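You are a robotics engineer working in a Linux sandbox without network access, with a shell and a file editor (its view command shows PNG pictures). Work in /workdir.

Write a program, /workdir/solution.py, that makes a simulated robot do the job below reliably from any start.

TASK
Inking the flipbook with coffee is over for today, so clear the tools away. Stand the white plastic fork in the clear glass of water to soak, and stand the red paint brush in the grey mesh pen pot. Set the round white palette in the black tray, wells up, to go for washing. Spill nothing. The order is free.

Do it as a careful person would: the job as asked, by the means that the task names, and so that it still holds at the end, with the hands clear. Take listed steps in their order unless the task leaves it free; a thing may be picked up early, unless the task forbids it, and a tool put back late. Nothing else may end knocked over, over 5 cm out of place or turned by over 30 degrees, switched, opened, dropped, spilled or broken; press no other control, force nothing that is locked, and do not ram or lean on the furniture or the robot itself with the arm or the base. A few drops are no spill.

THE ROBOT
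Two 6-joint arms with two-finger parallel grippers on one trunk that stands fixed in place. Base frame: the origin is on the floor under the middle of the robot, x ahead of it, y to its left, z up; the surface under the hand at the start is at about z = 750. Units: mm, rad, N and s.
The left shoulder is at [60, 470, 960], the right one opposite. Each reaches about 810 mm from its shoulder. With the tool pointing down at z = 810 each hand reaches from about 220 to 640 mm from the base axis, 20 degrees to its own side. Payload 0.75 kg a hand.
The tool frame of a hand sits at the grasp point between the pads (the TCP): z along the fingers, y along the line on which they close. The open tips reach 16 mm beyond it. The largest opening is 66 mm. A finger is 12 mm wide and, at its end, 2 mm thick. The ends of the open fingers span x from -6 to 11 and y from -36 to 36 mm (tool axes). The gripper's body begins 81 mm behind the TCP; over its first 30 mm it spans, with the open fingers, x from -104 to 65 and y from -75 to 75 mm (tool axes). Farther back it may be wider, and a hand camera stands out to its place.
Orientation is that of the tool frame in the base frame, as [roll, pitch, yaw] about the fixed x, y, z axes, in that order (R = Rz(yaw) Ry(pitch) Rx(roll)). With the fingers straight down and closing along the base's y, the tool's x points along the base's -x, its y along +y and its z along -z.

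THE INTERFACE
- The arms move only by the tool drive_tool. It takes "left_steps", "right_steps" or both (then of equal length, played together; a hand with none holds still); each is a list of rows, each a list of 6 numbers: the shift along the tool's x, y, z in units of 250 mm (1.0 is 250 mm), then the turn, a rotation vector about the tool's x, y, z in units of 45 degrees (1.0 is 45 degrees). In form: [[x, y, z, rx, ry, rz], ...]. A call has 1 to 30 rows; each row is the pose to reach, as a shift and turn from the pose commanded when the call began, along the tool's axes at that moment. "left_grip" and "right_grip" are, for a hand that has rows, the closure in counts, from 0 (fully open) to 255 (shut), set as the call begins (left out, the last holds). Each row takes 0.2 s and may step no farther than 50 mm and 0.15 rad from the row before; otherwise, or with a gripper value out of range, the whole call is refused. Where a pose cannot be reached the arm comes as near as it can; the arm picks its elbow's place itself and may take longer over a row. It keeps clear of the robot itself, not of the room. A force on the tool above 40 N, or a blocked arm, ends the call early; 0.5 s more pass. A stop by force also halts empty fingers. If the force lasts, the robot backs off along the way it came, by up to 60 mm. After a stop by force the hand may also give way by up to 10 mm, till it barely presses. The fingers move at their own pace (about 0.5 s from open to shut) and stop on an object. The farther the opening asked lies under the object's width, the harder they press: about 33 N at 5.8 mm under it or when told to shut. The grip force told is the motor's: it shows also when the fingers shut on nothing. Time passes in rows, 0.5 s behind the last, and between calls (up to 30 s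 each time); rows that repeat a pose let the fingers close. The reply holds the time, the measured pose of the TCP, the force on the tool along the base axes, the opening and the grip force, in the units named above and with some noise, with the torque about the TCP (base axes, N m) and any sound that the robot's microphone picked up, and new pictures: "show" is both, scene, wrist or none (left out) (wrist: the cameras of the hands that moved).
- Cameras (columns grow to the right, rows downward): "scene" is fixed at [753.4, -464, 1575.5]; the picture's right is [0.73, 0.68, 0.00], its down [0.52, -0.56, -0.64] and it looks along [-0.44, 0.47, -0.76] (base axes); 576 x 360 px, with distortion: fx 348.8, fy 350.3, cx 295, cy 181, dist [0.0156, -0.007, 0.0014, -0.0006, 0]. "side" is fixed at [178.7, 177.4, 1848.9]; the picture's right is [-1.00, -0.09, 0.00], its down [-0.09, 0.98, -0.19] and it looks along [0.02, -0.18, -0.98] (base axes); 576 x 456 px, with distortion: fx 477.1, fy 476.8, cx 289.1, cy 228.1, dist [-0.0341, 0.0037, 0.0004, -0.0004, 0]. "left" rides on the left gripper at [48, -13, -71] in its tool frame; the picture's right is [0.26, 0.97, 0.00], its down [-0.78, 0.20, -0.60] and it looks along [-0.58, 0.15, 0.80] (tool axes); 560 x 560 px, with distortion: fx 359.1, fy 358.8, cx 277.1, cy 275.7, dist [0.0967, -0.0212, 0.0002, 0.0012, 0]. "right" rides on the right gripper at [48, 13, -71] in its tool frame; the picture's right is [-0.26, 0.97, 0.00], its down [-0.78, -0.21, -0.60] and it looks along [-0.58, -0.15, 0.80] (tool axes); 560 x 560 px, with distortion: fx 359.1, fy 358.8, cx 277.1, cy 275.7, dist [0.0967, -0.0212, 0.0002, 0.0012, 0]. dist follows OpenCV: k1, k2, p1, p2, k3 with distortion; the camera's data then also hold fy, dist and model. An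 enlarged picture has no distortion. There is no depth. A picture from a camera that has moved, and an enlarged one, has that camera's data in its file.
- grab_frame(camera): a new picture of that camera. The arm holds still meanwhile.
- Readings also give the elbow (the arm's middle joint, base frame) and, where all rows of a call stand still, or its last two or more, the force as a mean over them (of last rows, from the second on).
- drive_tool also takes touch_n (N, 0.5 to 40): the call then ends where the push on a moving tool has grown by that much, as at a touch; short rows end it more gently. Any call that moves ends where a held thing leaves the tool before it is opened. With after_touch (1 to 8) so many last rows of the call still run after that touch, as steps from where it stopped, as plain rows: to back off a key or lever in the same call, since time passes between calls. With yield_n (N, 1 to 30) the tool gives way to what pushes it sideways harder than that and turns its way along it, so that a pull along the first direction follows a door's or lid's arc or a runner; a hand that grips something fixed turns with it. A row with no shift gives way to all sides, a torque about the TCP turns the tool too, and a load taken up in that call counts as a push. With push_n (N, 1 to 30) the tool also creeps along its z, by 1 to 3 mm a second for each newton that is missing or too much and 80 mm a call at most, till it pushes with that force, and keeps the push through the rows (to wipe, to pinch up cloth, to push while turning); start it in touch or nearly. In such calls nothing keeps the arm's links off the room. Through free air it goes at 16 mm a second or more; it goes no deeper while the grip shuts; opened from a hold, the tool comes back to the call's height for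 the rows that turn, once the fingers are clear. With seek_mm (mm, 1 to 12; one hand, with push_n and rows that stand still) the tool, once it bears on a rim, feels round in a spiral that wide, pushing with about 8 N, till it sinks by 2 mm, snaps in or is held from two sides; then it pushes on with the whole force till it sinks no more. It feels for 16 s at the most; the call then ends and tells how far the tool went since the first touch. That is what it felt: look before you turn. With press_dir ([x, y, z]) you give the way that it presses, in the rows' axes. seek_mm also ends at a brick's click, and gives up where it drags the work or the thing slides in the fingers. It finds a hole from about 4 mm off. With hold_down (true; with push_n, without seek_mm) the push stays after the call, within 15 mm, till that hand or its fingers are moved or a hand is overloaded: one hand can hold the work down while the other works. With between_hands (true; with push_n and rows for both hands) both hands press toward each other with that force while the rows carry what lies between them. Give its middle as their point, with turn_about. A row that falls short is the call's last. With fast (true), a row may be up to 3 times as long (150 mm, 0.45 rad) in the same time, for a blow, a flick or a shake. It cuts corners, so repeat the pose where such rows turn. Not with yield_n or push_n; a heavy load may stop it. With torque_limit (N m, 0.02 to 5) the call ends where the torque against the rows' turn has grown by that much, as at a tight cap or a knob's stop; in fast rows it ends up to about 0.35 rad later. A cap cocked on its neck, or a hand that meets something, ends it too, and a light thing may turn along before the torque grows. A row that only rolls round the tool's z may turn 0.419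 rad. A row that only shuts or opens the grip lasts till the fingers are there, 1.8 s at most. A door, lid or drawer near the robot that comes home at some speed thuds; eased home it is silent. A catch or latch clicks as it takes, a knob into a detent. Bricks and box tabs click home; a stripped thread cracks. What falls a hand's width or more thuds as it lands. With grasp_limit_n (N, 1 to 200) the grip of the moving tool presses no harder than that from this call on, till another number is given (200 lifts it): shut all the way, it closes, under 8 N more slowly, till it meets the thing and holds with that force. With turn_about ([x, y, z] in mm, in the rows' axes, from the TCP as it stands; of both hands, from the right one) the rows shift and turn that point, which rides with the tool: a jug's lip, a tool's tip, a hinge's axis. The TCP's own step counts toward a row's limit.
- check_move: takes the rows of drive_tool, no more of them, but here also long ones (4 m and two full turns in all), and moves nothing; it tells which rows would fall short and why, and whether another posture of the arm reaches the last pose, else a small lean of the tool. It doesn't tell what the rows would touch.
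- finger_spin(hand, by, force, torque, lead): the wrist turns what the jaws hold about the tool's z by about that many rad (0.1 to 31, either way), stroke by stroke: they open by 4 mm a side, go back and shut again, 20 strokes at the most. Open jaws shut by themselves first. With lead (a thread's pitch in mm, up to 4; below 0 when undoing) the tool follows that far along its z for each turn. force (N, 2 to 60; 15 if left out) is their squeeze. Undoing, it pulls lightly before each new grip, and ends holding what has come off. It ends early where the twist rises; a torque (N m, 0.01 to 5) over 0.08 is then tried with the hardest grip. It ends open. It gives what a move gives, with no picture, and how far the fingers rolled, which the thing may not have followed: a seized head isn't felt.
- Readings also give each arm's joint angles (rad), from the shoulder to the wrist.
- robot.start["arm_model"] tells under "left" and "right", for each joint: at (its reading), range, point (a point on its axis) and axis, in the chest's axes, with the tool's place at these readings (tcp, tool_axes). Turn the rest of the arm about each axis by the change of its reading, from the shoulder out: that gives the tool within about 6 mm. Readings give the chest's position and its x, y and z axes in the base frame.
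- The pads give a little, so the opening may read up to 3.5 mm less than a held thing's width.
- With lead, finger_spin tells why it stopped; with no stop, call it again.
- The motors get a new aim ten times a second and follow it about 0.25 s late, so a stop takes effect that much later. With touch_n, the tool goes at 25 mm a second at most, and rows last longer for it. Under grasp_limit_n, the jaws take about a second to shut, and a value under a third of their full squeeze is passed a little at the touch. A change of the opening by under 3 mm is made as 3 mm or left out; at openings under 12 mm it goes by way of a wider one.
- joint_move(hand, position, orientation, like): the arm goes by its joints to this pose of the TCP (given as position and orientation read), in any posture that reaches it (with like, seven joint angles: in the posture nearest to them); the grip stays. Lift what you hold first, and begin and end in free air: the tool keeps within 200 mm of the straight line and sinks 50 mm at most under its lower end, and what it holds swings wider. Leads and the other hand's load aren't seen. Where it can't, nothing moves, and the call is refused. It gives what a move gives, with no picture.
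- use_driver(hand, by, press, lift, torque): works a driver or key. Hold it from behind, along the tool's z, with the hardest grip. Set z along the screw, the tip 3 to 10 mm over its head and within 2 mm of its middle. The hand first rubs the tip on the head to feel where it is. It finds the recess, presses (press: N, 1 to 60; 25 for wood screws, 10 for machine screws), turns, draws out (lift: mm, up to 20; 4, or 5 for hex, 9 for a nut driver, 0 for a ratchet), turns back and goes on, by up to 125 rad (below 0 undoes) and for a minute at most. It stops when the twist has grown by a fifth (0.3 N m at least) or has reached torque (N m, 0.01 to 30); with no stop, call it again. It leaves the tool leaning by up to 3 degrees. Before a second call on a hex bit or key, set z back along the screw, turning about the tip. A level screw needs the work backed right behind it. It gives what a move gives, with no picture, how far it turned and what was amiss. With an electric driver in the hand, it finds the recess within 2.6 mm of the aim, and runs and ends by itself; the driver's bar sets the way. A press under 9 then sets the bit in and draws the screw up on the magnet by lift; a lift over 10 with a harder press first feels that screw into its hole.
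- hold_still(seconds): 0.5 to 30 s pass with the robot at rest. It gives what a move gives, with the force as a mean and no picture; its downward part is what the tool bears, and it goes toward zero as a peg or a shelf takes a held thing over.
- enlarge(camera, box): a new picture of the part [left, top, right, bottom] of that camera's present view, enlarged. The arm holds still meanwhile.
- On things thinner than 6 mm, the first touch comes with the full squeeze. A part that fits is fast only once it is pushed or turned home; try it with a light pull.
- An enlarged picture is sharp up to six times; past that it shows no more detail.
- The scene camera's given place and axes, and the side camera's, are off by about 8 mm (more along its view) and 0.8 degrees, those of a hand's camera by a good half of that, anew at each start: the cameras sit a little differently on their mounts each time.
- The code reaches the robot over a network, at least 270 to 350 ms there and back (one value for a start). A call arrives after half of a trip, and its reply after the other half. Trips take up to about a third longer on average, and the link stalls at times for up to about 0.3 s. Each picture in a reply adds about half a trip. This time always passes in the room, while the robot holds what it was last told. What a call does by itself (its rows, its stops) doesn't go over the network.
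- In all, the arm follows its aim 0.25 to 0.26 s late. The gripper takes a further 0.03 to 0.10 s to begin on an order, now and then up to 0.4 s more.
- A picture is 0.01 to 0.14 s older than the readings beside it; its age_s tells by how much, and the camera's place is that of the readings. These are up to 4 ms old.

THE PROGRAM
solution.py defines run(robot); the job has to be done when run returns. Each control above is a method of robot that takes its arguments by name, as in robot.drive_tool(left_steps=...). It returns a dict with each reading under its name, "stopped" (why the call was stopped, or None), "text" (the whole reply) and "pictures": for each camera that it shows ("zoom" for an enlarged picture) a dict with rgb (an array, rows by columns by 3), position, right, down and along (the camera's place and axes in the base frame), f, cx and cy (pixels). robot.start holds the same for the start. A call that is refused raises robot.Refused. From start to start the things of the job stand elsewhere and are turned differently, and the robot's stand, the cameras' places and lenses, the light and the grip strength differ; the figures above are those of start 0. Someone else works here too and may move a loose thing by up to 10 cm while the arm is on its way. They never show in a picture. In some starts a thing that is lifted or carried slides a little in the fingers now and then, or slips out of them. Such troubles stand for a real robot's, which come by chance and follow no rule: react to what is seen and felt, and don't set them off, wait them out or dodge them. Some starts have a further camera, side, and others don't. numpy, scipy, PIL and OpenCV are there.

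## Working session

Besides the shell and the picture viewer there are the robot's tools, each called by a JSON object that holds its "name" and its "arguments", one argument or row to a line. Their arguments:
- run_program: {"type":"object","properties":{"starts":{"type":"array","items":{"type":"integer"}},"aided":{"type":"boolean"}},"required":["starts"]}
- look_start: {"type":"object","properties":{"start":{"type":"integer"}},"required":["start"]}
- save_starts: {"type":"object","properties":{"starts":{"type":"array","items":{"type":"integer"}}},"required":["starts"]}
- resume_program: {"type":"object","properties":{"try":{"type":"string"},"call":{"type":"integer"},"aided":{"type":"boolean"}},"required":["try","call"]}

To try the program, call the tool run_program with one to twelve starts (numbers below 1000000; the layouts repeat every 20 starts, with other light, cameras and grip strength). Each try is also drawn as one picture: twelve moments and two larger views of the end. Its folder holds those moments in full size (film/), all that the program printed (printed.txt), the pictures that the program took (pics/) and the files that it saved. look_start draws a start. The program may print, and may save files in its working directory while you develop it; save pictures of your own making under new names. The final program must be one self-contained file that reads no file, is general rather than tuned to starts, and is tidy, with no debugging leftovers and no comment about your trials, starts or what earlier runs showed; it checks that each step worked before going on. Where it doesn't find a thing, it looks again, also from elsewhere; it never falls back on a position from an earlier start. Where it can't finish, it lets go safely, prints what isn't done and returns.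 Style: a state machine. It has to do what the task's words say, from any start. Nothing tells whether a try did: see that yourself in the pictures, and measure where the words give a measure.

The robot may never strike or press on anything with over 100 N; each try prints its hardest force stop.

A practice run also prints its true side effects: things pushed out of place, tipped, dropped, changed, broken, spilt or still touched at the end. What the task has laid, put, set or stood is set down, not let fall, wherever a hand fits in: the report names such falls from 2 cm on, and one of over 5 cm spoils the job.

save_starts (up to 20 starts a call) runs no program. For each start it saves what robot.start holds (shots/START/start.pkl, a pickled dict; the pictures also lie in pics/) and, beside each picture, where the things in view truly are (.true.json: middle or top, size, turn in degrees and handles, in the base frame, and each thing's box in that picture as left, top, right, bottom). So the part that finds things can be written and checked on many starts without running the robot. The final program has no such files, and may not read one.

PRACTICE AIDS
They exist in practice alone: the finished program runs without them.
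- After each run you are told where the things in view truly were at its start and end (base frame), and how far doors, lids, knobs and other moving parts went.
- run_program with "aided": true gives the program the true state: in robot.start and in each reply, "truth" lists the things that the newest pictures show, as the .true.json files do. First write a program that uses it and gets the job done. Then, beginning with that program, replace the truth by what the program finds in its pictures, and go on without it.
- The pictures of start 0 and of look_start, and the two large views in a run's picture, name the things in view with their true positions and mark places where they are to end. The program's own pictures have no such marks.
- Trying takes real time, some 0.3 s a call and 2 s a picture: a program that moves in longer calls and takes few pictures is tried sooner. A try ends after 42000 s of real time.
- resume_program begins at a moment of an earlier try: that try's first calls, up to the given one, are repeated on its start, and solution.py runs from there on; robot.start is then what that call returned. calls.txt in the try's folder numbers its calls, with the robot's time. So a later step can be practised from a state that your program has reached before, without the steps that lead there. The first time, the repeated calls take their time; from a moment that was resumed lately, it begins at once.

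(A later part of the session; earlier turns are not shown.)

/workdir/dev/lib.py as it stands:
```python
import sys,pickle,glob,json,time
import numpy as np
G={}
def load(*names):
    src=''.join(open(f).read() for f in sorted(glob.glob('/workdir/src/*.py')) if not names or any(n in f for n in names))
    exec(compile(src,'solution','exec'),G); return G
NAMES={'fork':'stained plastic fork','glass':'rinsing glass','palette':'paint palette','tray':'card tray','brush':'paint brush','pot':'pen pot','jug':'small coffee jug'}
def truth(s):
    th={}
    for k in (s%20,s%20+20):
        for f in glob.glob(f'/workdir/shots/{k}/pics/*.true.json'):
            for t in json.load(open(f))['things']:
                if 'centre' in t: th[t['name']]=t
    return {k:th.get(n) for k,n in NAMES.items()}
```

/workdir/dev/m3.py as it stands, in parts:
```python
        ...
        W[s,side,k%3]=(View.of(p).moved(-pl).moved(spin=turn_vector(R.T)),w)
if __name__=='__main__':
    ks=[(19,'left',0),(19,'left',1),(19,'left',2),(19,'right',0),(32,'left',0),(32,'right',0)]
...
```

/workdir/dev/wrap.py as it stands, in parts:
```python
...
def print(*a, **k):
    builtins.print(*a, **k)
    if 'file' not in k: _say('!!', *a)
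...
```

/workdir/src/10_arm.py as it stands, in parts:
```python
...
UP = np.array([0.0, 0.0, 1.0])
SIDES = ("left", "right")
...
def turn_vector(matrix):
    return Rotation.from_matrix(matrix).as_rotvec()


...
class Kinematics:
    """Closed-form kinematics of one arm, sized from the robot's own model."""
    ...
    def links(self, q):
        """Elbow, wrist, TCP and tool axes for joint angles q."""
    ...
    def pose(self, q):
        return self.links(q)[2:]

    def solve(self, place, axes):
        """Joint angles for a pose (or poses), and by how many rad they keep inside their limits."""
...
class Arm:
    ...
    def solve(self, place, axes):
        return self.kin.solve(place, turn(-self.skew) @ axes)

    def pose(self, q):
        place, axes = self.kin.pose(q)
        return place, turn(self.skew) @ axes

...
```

{"name": "run_program", "arguments": {
  "starts": [8,9,15],
  "aided": true
}}

```text
start 8: the program ran to its end; ended at 2193 s after 579 calls; force stops 0; side effects: none; picture: runs/017_start8/film.png
truly, at the start (base frame, mm): stained plastic fork middle [446.0, 8.0, 756.0], turned 101.0 degrees; rinsing glass middle [295.0, 30.0, 796.0], turned -130.0 degrees; paint palette middle [579.0, 25.0, 757.0], turned 99.0 degrees; card tray top [370.0, 260.0, 754.0], turned -90.0 degrees; paint brush middle [393.0, -239.0, 753.0], turned 172.0 degrees; pen pot middle [371.0, -146.0, 799.0], turned 107.0 degrees; card tray middle [370.0, 260.0, 782.0], turned -90.0 degrees; small coffee jug middle [560.0, -210.0, 790.0], turned -65.0 degrees
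truly, at the end (base frame, mm): stained plastic fork middle [284.0, 15.0, 820.0], turned -136.0 degrees; rinsing glass middle [295.0, 30.0, 796.0], turned -130.0 degrees; paint palette middle [579.0, 25.0, 757.0], turned 99.0 degrees; card tray top [370.0, 260.0, 754.0], turned -90.0 degrees; paint brush middle [359.0, -131.0, 830.0], turned -44.0 degrees; pen pot middle [371.0, -146.0, 799.0], turned 107.0 degrees; pencil middle [350.0, 612.0, 754.0], turned -90.0 degrees; card tray middle [370.0, 260.0, 782.0], turned -90.0 degrees; paper napkin middle [470.0, -350.0, 750.0], its own corners [[393.0, -300.0, 750.0], [420.0, -427.0, 750.0], [547.0, -400.0, 751.0], [520.0, -273.0, 751.0]], 100% lying open; half-inked card middle [520.0, 500.0, 759.0], its own corners [[472.0, 576.0, 759.0], [472.0, 424.0, 759.0], [568.0, 424.0, 759.0], [568.0, 576.0, 759.0]], 100% lying open; light pad middle [525.0, 520.0, 754.0], turned -90.0 degrees; wrapped pack of cards middle [560.0, -490.0, 762.0], turned -10.0 degrees
truly, parts that move: light pad power key slides from 0 (shut) to 2 (open) mm: -0 at the start, -0 to -0 on the way, -0 at the end; desk fan vanes turns from 0 (shut) to 180 (open) degrees: 0 at the start, 0 to 0 on the way, 0 at the end; key lamp switch turns from -8 (shut) to 8 (open) degrees: 8 at the start, 8 to 8 on the way, 8 at the end; desk fan speed dial turns from 0 (shut) to 120 (open) degrees: 0 at the start, 0 to 0 on the way, 0 at the end; dial turns from 0 (shut) to 355 (open) degrees: 0 at the start, 0 to 0 on the way, 0 at the end
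The fork is in the glass.
The brush is in the pot.
Not done: the palette is not in the tray.

start 9: the program ran to its end; ended at 3087 s after 973 calls; force stops 0; side effects: brush red is still touched; picture: runs/017_start9/film.png
truly, at the start (base frame, mm): stained plastic fork middle [425.0, 33.0, 756.0], turned 93.0 degrees; rinsing glass middle [333.0, 10.0, 796.0], turned -71.0 degrees; paint palette middle [549.0, 15.0, 757.0], turned 89.0 degrees; card tray top [370.0, 260.0, 754.0], turned -90.0 degrees; paint brush middle [440.0, -276.0, 754.0], turned -127.0 degrees; pen pot middle [250.0, -194.0, 799.0], turned -61.0 degrees; small coffee jug middle [560.0, -210.0, 790.0], turned -65.0 degrees; paper napkin middle [470.0, -350.0, 750.0], its own corners [[393.0, -300.0, 750.0], [420.0, -427.0, 750.0], [547.0, -400.0, 751.0], [520.0, -273.0, 751.0]], 100% lying open; card tray middle [370.0, 260.0, 782.0], turned -90.0 degrees; wrapped pack of cards middle [560.0, -490.0, 762.0], turned -10.0 degrees
truly, at the end (base frame, mm): stained plastic fork middle [593.0, 239.0, 756.0], turned 70.0 degrees; rinsing glass middle [333.0, 10.0, 796.0], turned -71.0 degrees; paint palette middle [549.0, 15.0, 757.0], turned 89.0 degrees; card tray top [374.0, 258.0, 754.0], turned -90.0 degrees; paint brush middle [187.0, -261.0, 845.0], turned -141.0 degrees; pen pot middle [250.0, -194.0, 799.0], turned -61.0 degrees; pencil middle [350.0, 612.0, 754.0], turned -90.0 degrees; card tray middle [374.0, 258.0, 783.0], turned -90.0 degrees; paper napkin middle [469.0, -351.0, 750.0], its own corners [[392.0, -301.0, 750.0], [419.0, -428.0, 750.0], [547.0, -401.0, 751.0], [520.0, -274.0, 751.0]], 100% lying open; half-inked card middle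 [520.0, 500.0, 759.0], its own corners [[472.0, 576.0, 759.0], [472.0, 424.0, 759.0], [568.0, 424.0, 759.0], [568.0, 576.0, 759.0]], 100% lying open; light pad middle [525.0, 520.0, 754.0], turned -90.0 degrees; wrapped pack of cards middle [560.0, -490.0, 762.0], turned -10.0 degrees
truly, parts that move: light pad power key slides from 0 (shut) to 2 (open) mm: -0 at the start, -0 to -0 on the way, -0 at the end; desk fan vanes turns from 0 (shut) to 180 (open) degrees: 0 at the start, 0 to 0 on the way, 0 at the end; dial turns from 0 (shut) to 355 (open) degrees: 0 at the start, 0 to 0 on the way, 0 at the end; desk fan speed dial turns from 0 (shut) to 120 (open) degrees: 0 at the start, 0 to 0 on the way, 0 at the end
In 'carry_stick': the left arm stopped: stopped in row 9 (left hand): the held thing left the tool; the commanded pose is now the measured one.
In 'carry_stick': the right arm stopped: stopped in row 5 (right hand): the held thing left the tool; the commanded pose is now the measured one.
In 'carry_stick': the brush is not between the fingers.
In 'carry_stick': the left arm stopped: stopped in row 30 (left hand): the held thing left the tool; the commanded pose is now the measured one.
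In 'carry_stick': the brush is not between the fingers.
In 'carry_stick': the brush is not between the fingers.
Not done: the fork is not in the glass.
Not done: the brush is not in the pot.
Not done: the palette is not in the tray.

start 15: the program ran to its end; ended at 2144 s after 574 calls; force stops 0; side effects: none; picture: runs/017_start15/film.png
truly, at the start (base frame, mm): stained plastic fork middle [404.0, 79.0, 756.0], turned -142.0 degrees; rinsing glass middle [246.0, 89.0, 796.0], turned 102.0 degrees; paint palette middle [592.0, 65.0, 757.0], turned 81.0 degrees; card tray top [370.0, 310.0, 754.0], turned -90.0 degrees; paint brush middle [382.0, -159.0, 753.0], turned -102.0 degrees; pen pot middle [266.0, -173.0, 799.0], turned -149.0 degrees; small coffee jug middle [560.0, -160.0, 790.0], turned -65.0 degrees; card tray middle [370.0, 310.0, 782.0], turned -90.0 degrees; paper napkin middle [470.0, -300.0, 750.0], its own corners [[393.0, -250.0, 750.0], [420.0, -377.0, 750.0], [547.0, -350.0, 751.0], [520.0, -223.0, 751.0]], 100% lying open; finished card middle [606.0, 287.0, 750.0], its own corners [[557.0, 363.0, 750.0], [558.0, 211.0, 750.0], [655.0, 211.0, 750.0], [653.0, 364.0, 750.0]], 100% lying open
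truly, at the end (base frame, mm): stained plastic fork middle [227.0, 88.0, 820.0], turned -168.0 degrees; rinsing glass middle [246.0, 89.0, 796.0], turned 102.0 degrees; paint palette middle [592.0, 65.0, 757.0], turned 81.0 degrees; card tray top [370.0, 310.0, 754.0], turned -90.0 degrees; paint brush middle [253.0, -160.0, 831.0], turned -41.0 degrees; pen pot middle [266.0, -173.0, 799.0], turned -149.0 degrees; card tray middle [370.0, 310.0, 782.0], turned -90.0 degrees; pencil middle [350.0, 662.0, 754.0], turned -90.0 degrees; half-inked card middle [520.0, 550.0, 759.0], its own corners [[472.0, 626.0, 759.0], [472.0, 474.0, 759.0], [568.0, 474.0, 759.0], [568.0, 626.0, 759.0]], 100% lying open; paper napkin middle [470.0, -300.0, 750.0], its own corners [[393.0, -250.0, 750.0], [420.0, -377.0, 750.0], [547.0, -350.0, 751.0], [520.0, -223.0, 751.0]], 100% lying open; light pad middle [525.0, 570.0, 754.0], turned -90.0 degrees; wrapped pack of cards middle [560.0, -440.0, 762.0], turned -10.0 degrees
truly, parts that move: light pad power key slides from 0 (shut) to 2 (open) mm: -0 at the start, -0 to -0 on the way, -0 at the end; desk fan vanes turns from 0 (shut) to 180 (open) degrees: 0 at the start, 0 to 0 on the way, 0 at the end; desk fan speed dial turns from 0 (shut) to 120 (open) degrees: 0 at the start, 0 to 0 on the way, 0 at the end; key lamp switch turns from -8 (shut) to 8 (open) degrees: 8 at the start, 8 to 8 on the way, 8 at the end; dial turns from 0 (shut) to 355 (open) degrees: 0 at the start, 0 to 0 on the way, 0 at the end
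The fork is in the glass.
The brush is in the pot.
Not done: the palette is not in the tray.
```

```bash
cd /workdir && cat > dev/k1.py <<'E'
from evs import *
class Rb: pass
def tours(run):
    T=pickle.load(open(f'runs/{run}/tour.pkl','rb'));st=pickle.load(open('shots/%s/start.pkl'%run.split('start')[1],'rb'))
    for side in SIDES:
        t=[e for e in T if e['side']==side and e['now']-e['truth']['t']<.5]
        if t: yield side,Kinematics(st,side),t
def joints(kin,q):
    # axis and point of each joint, and TCP pose
    q=np.asarray(q);el,wr,tcp,R=kin.links(q);A=[]
    for j in range(6):
        d=np.zeros(6);d[j]=1e-5;A.append(turn_vector(kin.pose(q+d)[1]@np.swapaxes(R,-1,-2))/1e-5)
    P=[kin.shoulder+0*el]*2+[el,wr,wr,wr]
    return np.stack(A,1),np.stack(P,1),tcp,R,wr,el
def design(kin,t):
    q=np.array([e['q'] for e in t]);A,P,tcp,R,wr,el=joints(kin,q);pt=tcp+R@t[0]['mid'];d=R@t[0]['dir']
    def rot(ax,piv): return np.concatenate([np.cross(ax,pt-piv),ax+0*pt],1)
    def tr(v): return np.concatenate([v+0*pt,0*pt],1)
    I=np.eye(3);C={}
    C['hand']=[tr(R[:,:,k]) for k in range(3)]+[rot(R[:,:,k],pt) for k in range(3)]
    C['shift']=[tr(I[k]) for k in range(3)]
    for n,piv in (('rtcp',tcp),('rwr',wr),('rsh',kin.shoulder)): C[n]=[rot(I[k],piv) for k in range(3)]
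    C['off']=[rot(A[:,j],P[:,j]) for j in range(6)]
    way=np.array([e['way'] for e in t]);C['play']=[c*way[:,j:j+1] for j,c in enumerate(C['off'])]
    C['gain']=[c*(q[:,j:j+1]-q[:,j].mean()) for j,c in enumerate(C['off'])]
    com=[(wr+tcp)/2]
    C['sag']=[C['off'][j]*np.einsum('ij,ij->i',A[:,j],np.cross(com[0]-P[:,j],-UP))[:,None]/300 for j in (1,2,3,4)]
    y=np.array([e['truth']['centre'] for e in t])-pt
    yaw=np.radians([e['truth']['yaw']+180*(e['name']=='fork') for e in t]);h=np.hypot(d[:,0],d[:,1])
    dy=(yaw-np.arctan2(d[:,1],d[:,0])+np.pi)%(2*np.pi)-np.pi
    # yaw sensitivity to a rotation w: d' = w x d
    S=np.stack([-d[:,0]*d[:,2],-d[:,1]*d[:,2],h**2],1)/h[:,None]**2
    return C,y,dy,S,h,q
def fit(D,names,show=False):
    C,y,dy,S,h,q=D;X=np.stack([c for n in names for c in C[n]],-1);ok=(h>.5)&(abs(dy)<.4)
    M=np.vstack([X[:,:3].reshape(-1,X.shape[-1]),100*np.einsum('ij,ijk->ik',S,X[:,3:])[ok]]);b=np.r_[y.ravel(),100*dy[ok]]
    sc=np.linalg.norm(M,axis=0)+1e-9;x=np.linalg.solve((M/sc).T@(M/sc)+1e-5*np.eye(len(sc)),(M/sc).T@b)/sc;r=b-M@x
    out='%-32s pos %s yaw %.1f'%('+'.join(names),r[:y.size].reshape(-1,3).std(0).round(1),np.degrees(r[y.size:].std()/100))
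    if show:
        k=0
        for n in names:
            v=x[k:k+len(C[n])];k+=len(v);out+='\n      %s %s'%(n,(v if n=='shift' else np.r_[v[:3],np.degrees(v[3:])] if n=='hand' else np.degrees(v)).round(1))
    return out,r
if __name__=='__main__':
  for run in ('017_start8','017_start15'):
    for side,kin,t in tours(run):
        D=design(kin,t);print(run,side,len(t),'skew',np.degrees(t[0]['skew']).round(1))
        for names in (['hand'],['hand','shift','rtcp'],['hand','shift','rwr'],['hand','off'],['hand','off','shift'],['hand','off','shift','rsh'],['hand','off','shift','rwr','sag'],['hand','off','shift','rwr','sag','play','gain']):
            print('  ',fit(D,names)[0])
E
python dev/k1.py
```

```text
017_start8 left 71 skew [-1.8  2.1  4.5]
   hand                             pos [1.3 1.8 2.2] yaw 0.8
   hand+shift+rtcp                  pos [1.  1.4 1.9] yaw 0.5
   hand+shift+rwr                   pos [0.7 1.  0.7] yaw 0.4
   hand+off                         pos [0.4 0.5 0.5] yaw 0.3
   hand+off+shift                   pos [0.3 0.3 0.5] yaw 0.3
   hand+off+shift+rsh               pos [0.3 0.3 0.4] yaw 0.3
   hand+off+shift+rwr+sag           pos [0.3 0.3 0.5] yaw 0.3
   hand+off+shift+rwr+sag+play+gain pos [0.3 0.3 0.5] yaw 0.3
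017_start8 right 71 skew [ 1.8 -0.8 -1.8]
   hand                             pos [2.4 1.6 2.4] yaw 0.8
   hand+shift+rtcp                  pos [2.1 1.7 2.2] yaw 0.6
   hand+shift+rwr                   pos [1.9 1.7 1. ] yaw 0.5
   hand+off                         pos [0.8 1.5 0.9] yaw 0.3
   hand+off+shift                   pos [0.4 0.4 0.4] yaw 0.3
   hand+off+shift+rsh               pos [0.4 0.4 0.4] yaw 0.3
   hand+off+shift+rwr+sag           pos [0.3 0.4 0.3] yaw 0.3
   hand+off+shift+rwr+sag+play+gain pos [0.3 0.4 0.3] yaw 0.3
017_start15 left 71 skew [ 1.1 -0.5 -0.4]
   hand                             pos [1.4 1.3 2.1] yaw 0.6
   hand+shift+rtcp                  pos [1.3 1.  1.9] yaw 0.6
   hand+shift+rwr                   pos [0.7 0.6 0.6] yaw 0.5
   hand+off                         pos [0.6 0.4 0.7] yaw 0.3
   hand+off+shift                   pos [0.4 0.4 0.6] yaw 0.3
   hand+off+shift+rsh               pos [0.3 0.3 0.4] yaw 0.3
   hand+off+shift+rwr+sag           pos [0.3 0.4 0.6] yaw 0.3
   hand+off+shift+rwr+sag+play+gain pos [0.3 0.4 0.6] yaw 0.3
017_start15 right 71 skew [ 1.3 -0.9 -0.2]
   hand                             pos [1.2 1.9 1.9] yaw 0.5
   hand+shift+rtcp                  pos [1.2 1.7 1.7] yaw 0.4
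   hand+shift+rwr                   pos [1.2 1.6 1. ] yaw 0.5
   hand+off                         pos [0.9 1.5 1. ] yaw 0.5
   hand+off+shift                   pos [0.4 0.3 0.5] yaw 0.3
   hand+off+shift+rsh               pos [0.3 0.3 0.3] yaw 0.3
   hand+off+shift+rwr+sag           pos [0.4 0.3 0.5] yaw 0.3
   hand+off+shift+rwr+sag+play+gain pos [0.4 0.4 0.5] yaw 0.3
```

```bash
cd /workdir && ls && wc -l src/*.py && cat dev/build.sh && cat src/10_arm.py
```

```text
dev
pics
runs
shots
solution.py
src
start0
  220 src/10_arm.py
   34 src/15_hand.py
  311 src/20_vision.py
  293 src/30_plan.py
  188 src/40_eyes.py
  348 src/50_job.py
 1394 total
#!/bin/bash
cd /workdir
cat src/*.py > solution.py
if [ "$1" = dev ]; then cat dev/wrap.py >> solution.py; fi
python -m py_compile solution.py && rm -rf __pycache__ && wc -l solution.py
from collections import namedtuple

import cv2
import numpy as np
from scipy.optimize import least_squares
from scipy.spatial.transform import Rotation

TABLE = 750.0
UP = np.array([0.0, 0.0, 1.0])
SIDES = ("left", "right")
WIDE_OPEN = 66.0


class Trouble(Exception):
    """A step did not go as planned."""


# ---------------------------------------------------------------- geometry

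def turn(vector):
    """Rotation matrix (or matrices) of a rotation vector."""
    vector = np.asarray(vector, float)
    return Rotation.from_rotvec(vector.reshape(-1, 3)).as_matrix().reshape(vector.shape + (3,))


def about(axis, angle):
    """Rotation about base axis 0, 1 or 2; the angle may be an array."""
    return turn(np.multiply.outer(angle, np.eye(3)[axis]))


def turn_vector(matrix):
    return Rotation.from_matrix(matrix).as_rotvec()


def heading(angle):
    return np.stack([np.cos(angle), np.sin(angle), np.zeros_like(angle)], -1)


def unit(vector):
    return vector / np.linalg.norm(vector, axis=-1, keepdims=True)


def hand_axes(yaw, pitch=0.0, roll=0.0):
    """Tool axes with the camera facing `yaw` and the fingers swung from the vertical toward it by `pitch`."""
    return about(2, yaw) @ about(1, -pitch) @ about(0, roll) @ np.diag([-1.0, 1.0, -1.0])


# ---------------------------------------------------------------- the arms

class Kinematics:
    """Closed-form kinematics of one arm, sized from the robot's own model."""

    FLANGE = np.array([[0.0, 0.0, 1.0], [0.0, 1.0, 0.0], [-1.0, 0.0, 0.0]])
    REACH = 580.0

    def __init__(self, start, side):
        model = start["arm_model"][side]
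        points = np.array(model["point"])
        upper = points[3] - points[1]
        self.sign = 1.0 if side == "right" else -1.0
        self.shoulder = points[1] + start["chest position"]
        self.upper = np.linalg.norm(upper)
        self.fore = np.linalg.norm(points[5] - points[3])
        self.hand = np.linalg.norm(model["tcp"] - points[5])
        self.crook = np.arctan2(upper @ heading(self.sign * model["at"][0]), upper[2]) - model["at"][1]
        self.low, self.high = np.delete(model["range"], 2, 0).T + [[0.15], [-0.15]]
        self.low[3:5], self.high[3] = (-2.2, 0.3), 2.2

    def links(self, q):
        """Elbow, wrist, TCP and tool axes for joint angles q."""
        q = np.moveaxis(np.asarray(q), -1, 0)
        waist = about(2, self.sign * q[0])
        elbow = self.shoulder + self.upper * (waist @ about(1, q[1] + self.crook))[..., 2]
        forearm = waist @ about(1, q[1] + q[2] - np.pi / 2)
        wrist = elbow + self.fore * forearm[..., 0]
        axes = forearm @ about(0, self.sign * q[3]) @ about(1, q[4]) @ about(0, self.sign * q[5]) @ self.FLANGE
        return elbow, wrist, wrist + self.hand * axes[..., 2], axes

    def pose(self, q):
        return self.links(q)[2:]

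    def solve(self, place, axes):
        """Joint angles for a pose (or poses), and by how many rad they keep inside their limits."""
        wrist = place - self.hand * axes[..., 2] - self.shoulder
        axes = np.broadcast_to(axes, wrist.shape + (3,))
        span = np.linalg.norm(wrist, axis=-1)
        a, b, c = self.upper, self.fore, np.clip(span, 100.0, self.upper + self.fore - 1.0)
        waist = np.arctan2(wrist[..., 1], wrist[..., 0])
        shoulder = (np.arctan2(np.hypot(wrist[..., 0], wrist[..., 1]), wrist[..., 2])
                    - np.arccos((a * a + c * c - b * b) / (2 * a * c)) - self.crook)
        elbow = np.arccos((c * c - a * a - b * b) / (2 * a * b)) + self.crook
        forearm = about(2, waist) @ about(1, shoulder + elbow - np.pi / 2)
        m = np.swapaxes(forearm, -1, -2) @ axes @ self.FLANGE.T
        q = np.stack([self.sign * waist, shoulder, elbow,
                      self.sign * np.arctan2(m[..., 1, 0], -m[..., 2, 0]),
                      np.arccos(np.clip(m[..., 0, 0], -1, 1)),
                      self.sign * np.arctan2(m[..., 0, 1], m[..., 0, 2])], -1)
        room = np.minimum(q - self.low, self.high - q).min(-1)
        return q, np.minimum(room, (self.REACH - span) / 100.0)


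class Arm:
    """One arm. It leads each joint by its friction and sag, and corrects for the error of its readings."""

    FRICTION = np.array([0.002, 0.018, 0.007, 0.003, 0.003, 0.003])
    FOREARM = np.array([[0, 0, -35], [25, 0, -20], [-25, 0, -20], [0, 25, -20], [0, -25, -20]])

    def __init__(self, robot, side):
        self.robot, self.side = robot, side
        self.kin = Kinematics(robot.start, side)
        self.skew = np.zeros(3)
        self.sag = np.zeros(6)
        self.way = np.zeros(6)
        self.load = ()
        self.read(robot.start)
        self.aim = self.read_pose

    def read(self, reply):
        self.read_pose = (np.array(reply[self.side + "_position"], float),
                          Rotation.from_euler("xyz", reply[self.side + "_orientation"]).as_matrix())
        self.q = self.kin.solve(*self.read_pose)[0]
        self.width = reply[self.side + "_width"]

    @property
    def place(self):
        return self.read_pose[0]

    @property
    def axes(self):
        return turn(self.skew) @ self.read_pose[1]

    def solve(self, place, axes):
        return self.kin.solve(place, turn(-self.skew) @ axes)

    def pose(self, q):
        place, axes = self.kin.pose(q)
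        return place, turn(self.skew) @ axes

    def within_reach(self, place, axes):
        """The place, drawn toward the shoulder as far as the arm's length demands."""
        wrist = place - self.kin.hand * (turn(-self.skew) @ axes)[..., 2] - self.kin.shoulder
        most = np.sqrt(np.maximum(self.kin.REACH ** 2 - wrist[..., 2:] ** 2, 0))
        return place - wrist * [1, 1, 0] * np.maximum(1 - most / np.linalg.norm(wrist[..., :2], axis=-1, keepdims=True), 0)

    @property
    def outline(self):
        return self.hand(self.width, *self.load)

    def hand(self, opening, *load):
        """Points on the hand and on its load, in the tool frame."""
        return np.vstack(hand_parts(self.side, opening) + load)

    def body(self, q, points):
        """These tool-frame points and the forearm's underside in the base frame, for joint angles q."""
        elbow, wrist = self.kin.links(q)[:2]
        forearm = np.linspace(wrist, elbow, 9, axis=-2)
        return np.concatenate([carried(points, *self.pose(q))] + [forearm + side for side in self.FOREARM], -2)

    def send(self, poses, **options):
        """Command these poses, one a row."""
        for first in range(0, len(poses), 30):
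            part = poses[first:first + 30]
            place, axes = self.aim
            rows = [np.r_[axes.T @ (p - place) / 250.0, turn_vector(axes.T @ r) / (np.pi / 4)].tolist()
                    for p, r in part]
            reply = self.robot.drive_tool(**{self.side + "_steps": rows}, **options)
            self.read(reply)
            self.aim = part[-1]
            if reply["stopped"]:
                self.aim, self.way = self.read_pose, np.zeros(6)
                raise Trouble(f"the {self.side} arm stopped: {reply['stopped']}")

    def follow(self, path, free=True):
        """Go through these joint angles. In free air the lag that is left tells the sag."""
        poses, last = [], self.q
        for q in path:
            self.way, last = np.where(np.abs(q - last) > 3e-4, np.sign(q - last), self.way), q
            poses += self.rows_to(poses[-1] if poses else self.aim, self.kin.pose(q + self.sag + self.way * self.FRICTION))
        self.send(poses + poses[-1:])
        if free:
            self.sag = np.clip(self.sag + path[-1] - self.q, -0.04, 0.04)

    @staticmethod
    def rows_to(start, end, step=45.0, swing=0.14):
        """Poses along the straight way from start to end, no farther apart than step and swing."""
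        shift, spin = end[0] - start[0], turn_vector(end[1] @ start[1].T)
        count = int(max(np.linalg.norm(shift) / step, np.linalg.norm(spin) / swing)) + 1
        return [(start[0] + shift * k / count, turn(spin * k / count) @ start[1]) for k in range(1, count + 1)]

    def glide(self, place, axes=None, step=15.0, free=True):
        """Go along a straight line."""
        poses = self.rows_to((self.place, self.axes), (place, self.axes if axes is None else axes), step, 0.08)
        self.follow([self.solve(*pose)[0] for pose in poses], free)

    def settle(self, place, axes, step=15.0):
        """Go along a straight line and trim what is left of the error."""
        for _ in range(3):
            self.glide(place, axes, step)
            if np.linalg.norm(self.place - place) < 2.0:
                return

    def swing(self, path, pace=0.11):
        """Go along a path of joint angles, easing in and out."""
        steps = np.abs(np.diff(path, axis=0))
        way = np.r_[0, np.maximum(np.linalg.norm(steps, axis=1), 2 * np.linalg.norm(steps[:, :3], axis=1)).cumsum()]
        if way[-1] > 0.02:
            stations = way[-1] * (1 - np.cos(np.linspace(0, np.pi, int(1.4 * way[-1] / pace) + 3)[1:])) / 2
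            self.follow(np.column_stack([np.interp(stations, way, joint) for joint in path.T]))

    def touch_down(self, place, axes, doubt=14.0):
        """Feel for a surface that should stop the TCP at this place. Returns the place at which it does."""
        self.settle(place + doubt * UP, axes, 6.0)
        for depth in np.arange(6.0 - doubt, doubt + 9.0, 3.0):
            self.glide(place - depth * UP, axes, free=False)
            if self.place[2] - (place[2] - depth) > 4.0:
                return np.append(place[:2], self.place[2])
        raise Trouble("no surface was felt under the hand")

    def grip(self, opening):
        self.send([self.aim] * 4, **{self.side + "_grip": int(round(255 * (1 - opening / WIDE_OPEN)))})
```

```bash
cd /workdir && cat src/00*.py src/15_hand.py src/20_vision.py
```

```text
def loft(*sections, step=14.0):
    """Points on the edges of a body that runs through rectangular sections (z, x from, x to, y from, y to)."""
    points = []
    for a, b in zip(sections, sections[1:]):
        for z, x0, x1, y0, y1 in np.linspace(a, b, int(abs(b[0] - a[0]) / step) + 2):
            xs, ys = (np.linspace(p, q, int(abs(q - p) / step) + 2) for p, q in ((x0, x1), (y0, y1)))
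            points += [(x, y, z) for x in xs for y in ys if x in xs[[0, -1]] or y in ys[[0, -1]]]
    return np.array(points)


FINGER = loft((16, 0, 11, 0, 2), (-20, -11, 19, 3, 16), (-40, -22, 27, 5, 27), (-72, -18, 24, 7, 27))
FINGER_OUTLINE = np.array([(-10.7, 2.8, -20.0), (0.8, 0.0, 16.0), (10.8, 0.2, 16.0), (18.5, 14.9, -20.0)])
CAMERA = loft((-70, 43, 60, 4, 25), (-82, 41, 66, 2, 27), (-94, 25, 62, 4, 25), step=26)
PALM = (loft((-78, -21, 21, -75, 75), (-108, -23, 23, -75, 75), step=19),
        loft((-100, -106, -72, -22, 22), (-145, -108, -30, -22, 22), step=26),
        loft((-106, -40, 35, -35, 35), (-230, -40, 35, -35, 35), step=40))


def hand_parts(side, opening):
    """The two fingers and the other parts of a hand, as points in its tool frame."""
    finger = FINGER + [0, opening / 2, 0]
    return (finger, finger * [1, -1, 1], CAMERA * [1, 1 if side == "right" else -1, 1]) + PALM


def carried(points, place, axes):
    """Tool-frame points in the base frame, for one pose or many."""
    return points @ np.swapaxes(axes, -1, -2) + place[..., None, :]


def tip_depth(pitch):
    """How far the fingertips reach below the TCP."""
    return 16 * np.cos(pitch) + 11 * max(np.sin(pitch), 0.0)


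# ---------------------------------------------------------------- pictures

class View:
    """A pinhole picture with its camera's pose, and the part of it that shows the room."""

    def __init__(self, rgb, seen, lens, position, axes):
        self.rgb, self.seen, self.lens, self.position, self.axes = rgb, seen, lens, position, axes

    @staticmethod
    def camera(picture):
        lens = np.array([[picture["f"], 0, picture["cx"]], [0, picture.get("fy", picture["f"]), picture["cy"]], [0, 0, 1]])
        axes = Rotation.from_matrix(np.array([picture[k] for k in ("right", "down", "along")]).T).as_matrix()
        return lens, np.array(picture["position"], float), axes

    @staticmethod
    def balanced(rgb):
        """The colours with the whitest things made neutral."""
        clear = rgb[rgb.max(-1) < 250]
        white = np.median(clear[clear.min(-1) >= np.percentile(clear.min(-1), 98)], axis=0) + 1
        return rgb * np.clip(white.mean() / white, 0.9, 1.1)

    @classmethod
    def of(cls, picture):
        lens, position, axes = cls.camera(picture)
        bend = np.array(picture.get("dist", np.zeros(5)), float)
        rgb = cv2.undistort(picture["rgb"].astype(np.float32), lens, bend)
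        seen = cv2.undistort(np.ones(rgb.shape[:2], np.float32), lens, bend) > 0.99
        return cls(cls.balanced(rgb), seen.astype(np.uint8), lens, position, axes)

    @classmethod
    def joined(cls, tiles):
        """One view blended from enlarged tiles of the same camera."""
        focal = max(tile["f"] for tile in tiles)
        corners = np.array([(np.array(corner) - [tile["cx"], tile["cy"]]) * focal / tile["f"]
                            for tile in tiles for corner in ((0, 0), tile["rgb"].shape[1::-1])])
        lens = np.array([[focal, 0, -corners[:, 0].min()], [0, focal, -corners[:, 1].min()], [0, 0, 1]])
        size, total = np.ptp(corners, axis=0).astype(int).tolist(), 0.0
        for tile in tiles:
            own, position, axes = cls.camera(tile)
            share = np.outer(*(np.bartlett(count) for count in tile["rgb"].shape[:2]))[..., None]
            layers = np.dstack([tile["rgb"] * share, share]).astype(np.float32)
            total = total + cv2.warpPerspective(layers, lens @ np.linalg.inv(own), size)
        share = total[..., 3:]
        rgb = cls.balanced(total[..., :3] / np.maximum(share, 1e-9))
        return cls(rgb, (share[..., 0] > 0).astype(np.uint8), lens, position, axes)

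    def moved(self, shift=0.0, spin=np.zeros(3), pivot=0.0):
        """The same picture with the camera's pose corrected."""
        position = turn(spin) @ (self.position - pivot) + pivot + shift
        return View(self.rgb, self.seen.copy(), self.lens, position, turn(spin) @ self.axes)

    def pixels(self, points):
        local = (points - self.position) @ self.axes @ self.lens.T
        return local[..., :2] / np.maximum(local[..., 2:], 1.0)

    def ground(self, pixels, height):
        """Where the rays through these pixels come down to a height."""
        rays = np.insert(pixels, 2, 1.0, axis=-1) @ np.linalg.inv(self.lens).T @ self.axes.T
        return self.position + rays * ((height - self.position[2]) / rays[..., 2])[..., None]

    def sample(self, layer, points):
        """A layer of this picture at the pixels of these points; not a number where they are hidden."""
        spots = np.clip(np.rint(self.pixels(points)), -1, self.seen.shape[::-1]).astype(int) + 1
        return np.pad(np.where(self.seen, layer, np.nan), 1, constant_values=np.nan)[spots[..., 1], spots[..., 0]]

    def hide(self, points, margin):
        """Mask what lies behind the hull of these points."""
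        points = np.vstack([points + margin * way for way in np.vstack([np.eye(3), -np.eye(3)])])
        cv2.fillConvexPoly(self.seen, cv2.convexHull(np.clip(self.pixels(points), -1e4, 1e4).astype(np.int32)), 0)

    def plan(self, height, corner, size):
        """The level plane at a height as seen from here, a pixel a millimetre: colours, and where they count."""
        origin = np.append(corner, height) - self.position
        warp = self.lens @ self.axes.T @ np.column_stack([[1, 0, 0], [0, 1, 0], origin])
        blur = 0.4 * self.lens[0, 0] / np.linalg.norm(origin + np.append(size, 0) / 2)
        rgb = cv2.GaussianBlur(self.rgb, (0, 0), blur) if blur > 0.5 else self.rgb
        rgb, seen = (cv2.warpPerspective(layer, warp, size.tolist(), flags=cv2.INTER_LINEAR | cv2.WARP_INVERSE_MAP)
                     for layer in (rgb, self.seen))
        x, y = np.arange(size[0]), np.arange(size[1])[:, None]
        steep = np.hypot(x + origin[0], y + origin[1]) < -2.6 * origin[2]
        seen[~steep | (warp[2, 0] * x + warp[2, 1] * y + warp[2, 2] < 1.0)] = 0
        return rgb, cv2.erode(seen, np.ones((7, 7), np.uint8))


def slope(layer, blur):
    layer = cv2.GaussianBlur(layer, (0, 0), blur)
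    return cv2.Sobel(layer, -1, 1, 0, scale=0.125) + 1j * cv2.Sobel(layer, -1, 0, 1, scale=0.125)


def smooth(field, blur):
    return cv2.GaussianBlur(field.real, (0, 0), blur) + 1j * cv2.GaussianBlur(field.imag, (0, 0), blur)


def edges(rgb):
    """The way in which it gets lighter, nearly of length one at any clear edge."""
    field = slope(np.log(rgb.mean(-1) + 12), 1.2)
    return field / (np.abs(field) + 0.025)


def lines(rgb):
    """The doubled direction across thin lines and edges of either sign."""
    field = slope(np.log(rgb.mean(-1) + 12), 0.6)
    return smooth(field ** 2 / (np.abs(field) ** 2 + 0.02 ** 2), 1.0)


def bands(rgb):
    """Lines, spread by a few millimetres."""
    field = smooth(lines(rgb), 2.5)
    return field / np.hypot(np.abs(field), 0.25)


def reds(rgb):
    return np.clip(4.0 * (rgb[..., 0] - rgb[..., 1]) / (rgb.sum(-1) + 40) - 0.15, 0, 1)


def whites(rgb):
    return np.log(rgb.min(-1) + 12)


def creams(rgb):
    warmth = (rgb[..., 0] - rgb[..., 2]) / (rgb.sum(-1) + 40)
    return np.clip((0.034 - np.abs(warmth - 0.047)) / 0.015, 0, 1) * np.clip((rgb[..., 1] - 50) / 40, 0, 1)


TURNS = {edges: 1, lines: 2, bands: 2, reds: 0, creams: 0}


def ring(weight, radius, count=48):
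    """Probes on a circle, facing inward."""
    way = np.exp(2j * np.pi * np.arange(count) / count)
    return weight, radius * way, -way


def flanks(weight, *corners, step=4.0):
    """Probes along a chain of corners and along its mirror image in the x axis, facing inward."""
    spots, ways = [], []
    for a, b in zip(corners, corners[1:]):
        count = int(abs(b - a) / step) + 1
        spots += [a + (b - a) * (k + 0.5) / count for k in range(count)]
        ways += [-1j * (b - a) / abs(b - a)] * count
    return weight, np.r_[spots, np.conj(spots)], np.r_[ways, np.conj(ways)]


class Layer:
    """Probes in one level plane: what a cue should read at spots (x + iy) around a thing's middle."""

    def __init__(self, cue, height, *parts):
        self.cue, self.height = cue, TABLE + height
        self.spots = np.concatenate([spots for _, spots, _ in parts])
        self.wants = np.concatenate([weight * ways ** TURNS[cue] / len(ways) for weight, _, ways in parts])

    def turned(self, yaw):
        spin = np.exp(1j * np.asarray(yaw))[..., None]
        return self.spots * spin, self.wants * spin ** TURNS[self.cue]


Sight = namedtuple("Sight", "match share x y yaw")


class Shape:
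    """How a thing looks from above; `least` is the match that counts as seeing it."""

    def __init__(self, *layers, least, yaws=1, cell=3):
        self.layers, self.least, self.cell = layers, least, cell
        self.yaws = np.arange(yaws) * 2 * np.pi / yaws
        self.radius = cell * int(max(np.abs(layer.spots).max() for layer in layers) / cell + 6)

    def search(self, view, low, high, tries=3, yaw=None):
        """The best matches with the middle between two corners, and near a yaw if given, each with its share in view."""
        yaws = self.yaws if yaw is None else self.yaws[np.cos(self.yaws - yaw) > 0.96]
        corner = np.floor(low) - self.radius
        size = self.cell * ((high - low) // self.cell + 1).astype(int) + 2 * self.radius
        plans = {height: view.plan(height, corner, size) for height in {layer.height for layer in self.layers}}
        if not any(seen.any() for _, seen in plans.values()):
            return []
        masks = [plans[layer.height][1] for layer in self.layers]
        fields = [(layer.cue(plans[layer.height][0]) * mask).astype(np.complex64) for layer, mask in zip(self.layers, masks)]
        scores = sum(self.sweep(layer, field, yaws) for layer, field in zip(self.layers, fields))
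        found = []
        for _ in range(tries):
            turned, row, column = np.unravel_index(scores.argmax(), scores.shape)
            alike = np.cos(yaws - yaws[turned]) > 0.5
            scores[alike, max(row - 4, 0):row + 5, max(column - 4, 0):column + 5] = -1.0
            spot = self.cell * (column + 1j * row) + (self.radius + self.cell // 2) * (1 + 1j)
            match, share, spot, yaw = self.refine(fields, masks, spot, yaws[turned])
            found.append(Sight(match, share, spot.real + corner[0], spot.imag + corner[1], yaw))
        return sorted(found, reverse=True)

    def fit(self, view, spot, reach, rises, yaw=None):
        """The best match near a spot, if the camera may be higher than it is read by any of these rises."""
        sights = [(self.worth(sight) - 0.0003 * rise ** 2, sight) for rise in rises
                  for sight in self.search(view.moved(rise * UP), spot - reach, spot + reach, 1, yaw)]
        return max(sights)[1] if sights else None

    def worth(self, sight):
        return sight.match - self.least * sight.share

    def clear(self, sight, share=0.7):
        """Whether a match counts, if at least this share of the thing has to be in view."""
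        return sight.match > self.least * max(sight.share, share)

    def sweep(self, layer, field, yaws):
        """A layer's match in each cell and at each yaw."""
        shrink = 1 / self.cell
        coarse = cv2.resize(np.dstack([field.real, field.imag]), None, fx=shrink, fy=shrink, interpolation=cv2.INTER_AREA)
        half, scores = self.radius // self.cell, []
        for spots, wants in zip(*layer.turned(yaws)):
            kernel = np.zeros((2 * half + 1, 2 * half + 1), np.complex64)
            np.add.at(kernel, self.index(spots * shrink + half * (1 + 1j)), wants)
            scores.append(cv2.matchTemplate(coarse, np.dstack([kernel.real, kernel.imag]), cv2.TM_CCORR))
        return np.array(scores)

    def refine(self, fields, masks, spot, yaw):
        """The best match within a few millimetres and a step of yaw."""
        steps = np.arange(-self.cell - 2, self.cell + 3)
        middles = (spot + steps + 1j * steps[:, None]).reshape(-1, 1, 1)
        yaws = yaw + (np.linspace(-1.25, 1.25, 11) * self.yaws[1] if len(self.yaws) > 1 else np.zeros(1))
        match = shown = whole = 0.0
        for layer, field, mask in zip(self.layers, fields, masks):
            spots, wants = layer.turned(yaws)
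            at = self.index(middles + spots)
            match = match + (field[at] * wants.conj()).real.sum(-1)
            shown = shown + (mask[at] * np.abs(wants)).sum(-1)
            whole += np.abs(layer.wants).sum()
        best = np.unravel_index(match.argmax(), match.shape)
        return match[best], shown[best] / whole, middles[best[0], 0, 0], yaws[best[1]]

    @staticmethod
    def index(spots):
        return np.rint(spots.imag).astype(int), np.rint(spots.real).astype(int)


SHAPES = {
    "palette": Shape(Layer(edges, 10, ring(0.75, 79.3, 96)), Layer(lines, 10, ring(0.25, 39)), least=0.52),
    "pot": Shape(Layer(lines, 96, ring(0.2, 39.5)), Layer(edges, 96, ring(-0.25, 37), ring(0.25, 41.5)),
                 Layer(edges, 10, ring(0.3, 42)), least=0.52),
    "jug": Shape(Layer(creams, 20, ring(0.2, 26)), Layer(edges, 20, ring(0.25, 30)),
                 Layer(creams, 60, ring(0.15, 20), flanks(0.15, 30, 56), ring(-0.3, 72)),
                 Layer(creams, 79, ring(0.1, 21)), Layer(lines, 79, ring(0.15, 22)), least=0.5, yaws=24),
    "glass": Shape(Layer(lines, 91, ring(0.6, 39.5, 80)), Layer(edges, 47, ring(0.25, 34.3)),
                   Layer(lines, 6, ring(0.15, 35)), least=0.4),
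    "tray": Shape(Layer(bands, 65, flanks(0.55, -166 + 126j, 171 + 126j, 171), flanks(0.1, -171 + 100j, -171 + 124j),
                        flanks(-0.03, -215 + 126j, -180 + 126j), flanks(-0.03, 180 + 126j, 215 + 126j),
                        flanks(-0.04, 171 + 135j, 171 + 170j)),
                  Layer(bands, 5, flanks(0.1, -169, -169 + 95j), flanks(0.25, -150 - 109j, 150 + 109j)),
                  least=0.55, yaws=120, cell=5),
    "fork": Shape(Layer(edges, 3, flanks(0.33, -76, -75 + 3j, -72 + 5.5j, -66 + 6.5j, -40 + 5.6j),
                        flanks(0.37, 16 + 3.8j, 24 + 8j, 32 + 10.8j, 45 + 11j, 70 + 9j)),
                  Layer(edges, 8, flanks(0.3, -40 + 5.6j, 5 + 3.6j, 16 + 3.8j)), least=0.72, yaws=90),
    "brush": Shape(Layer(reds, 3, flanks(0.6, -30, 86), flanks(-0.6, -42 + 8j, 80 + 8j), flanks(-0.1, 95, 110),
                         flanks(0.2, -42, -30, step=1.5), flanks(-0.3, -56, -43, step=1.5)),
                   Layer(lines, 3, flanks(0.2, -88 + 2j, -44 + 2.5j)), least=0.55, yaws=120),
}


def fit_mount(view, opening):
    """How far a hand's camera truly sits from its given place, by the dark fingers before something light.

    The view is in the tool frame. Returns the shift and the match of the fingers' outline.
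    """
    corners = FINGER_OUTLINE + [0, opening / 2, 0]
    chain = np.vstack([np.linspace(a, b, count + 2)[1:-1] for a, b, count in zip(corners, corners[1:], (14, 6, 14))])
    ways = np.repeat(unit(np.diff(corners, axis=0)), (14, 6, 14), axis=0)
    points, ways = np.vstack([chain, chain * [1, -1, 1]]), np.vstack([ways, ways * [-1, 1, -1]])
    outward = unit(view.pixels(points + ways) - view.pixels(points)) @ [-1j, 1]
    shift, field = np.zeros(3), edges(view.rgb) * cv2.erode(view.seen, np.ones((9, 9), np.uint8))
    for blur, step, count in ((2.5, 1.0, 13), (0.8, 0.25, 6)):
        shifts = shift + step * (np.array(list(np.ndindex(*[2 * count + 1] * 3))) - count)
        found = np.nan_to_num(view.sample(smooth(field, blur), points - shifts[:, None]))
        matches = (found * outward.conj()).real.mean(1)
        shift = shifts[matches.argmax()]
    return shift, matches.max()


def palette_outline(view, middle):
    """Pixels on the palette's outline, found along spokes from its rough middle."""
    corner = np.floor(middle) - 110
    rgb, seen = view.plan(TABLE + 10, corner, np.array([220, 220]))
    radii, ways = np.arange(64, 97, 0.25), ring(1, 1, 120)[1]
    spots = complex(*(middle - corner)) + ways[:, None] * radii
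    maps = spots.real.astype(np.float32), spots.imag.astype(np.float32)
    light = cv2.remap(cv2.GaussianBlur(rgb.mean(-1), (0, 0), 0.7), *maps, cv2.INTER_LINEAR)
    drop = np.log(light[:, :-12] + 60) - np.log(light[:, 12:] + 60)
    edge = (light[:, 4:-8] - light[:, 8:-4]) * (drop > 0.8 * drop.max(1, keepdims=True))
    clear = (drop.max(1) > 0.5) & cv2.remap(seen, *maps, cv2.INTER_NEAREST).all(1)
    spots = (spots[np.arange(len(spots)), edge.argmax(1) + 6] + complex(*corner))[clear]
    return view.pixels(np.column_stack([spots.real, spots.imag, np.full(len(spots), TABLE + 10)]))


def fit_skews(sights, middle):
    """The turn by which each hand's readings are off, from sights (side, view, TCP, outline) of the palette.

    Returns the turns, the palette's middle and the worst misfit of a sight, in spreads.
    """
    def misfits(x):
        parts = [x[2:8] / 0.08]
        for (side, view, tcp, outline), own in zip(sights, x[8:].reshape(-1, 6)):
            view = view.moved(own[:3] * 3.0, x[2:8].reshape(2, 3)[SIDES.index(side)] + own[3:] * 0.014, tcp)
            spokes = view.ground(outline, TABLE + 12)[:, :2] - x[:2]
            slant = (x[:2] - view.position[:2]) / (view.position[2] - TABLE)
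            error = np.linalg.norm(spokes, axis=1) - 79.0 - 1.5 * np.abs(unit(spokes) @ slant)
            parts += [np.arcsinh(error / 0.5) * 0.6, own]
        return np.concatenate(parts)

    x = least_squares(misfits, np.r_[middle, np.zeros(6 + 6 * len(sights))], x_scale="jac").x
    return dict(zip(SIDES, x[2:8].reshape(2, 3))), x[:2], np.abs(x[8:]).max()


STREAKS = {"fork": (whites, 0.4, 12.0, 50.0, 148.0), "brush": (reds, 0.3, 8.0, 30.0, 130.0)}cat: 'src/00*.py': No such file or directory
```

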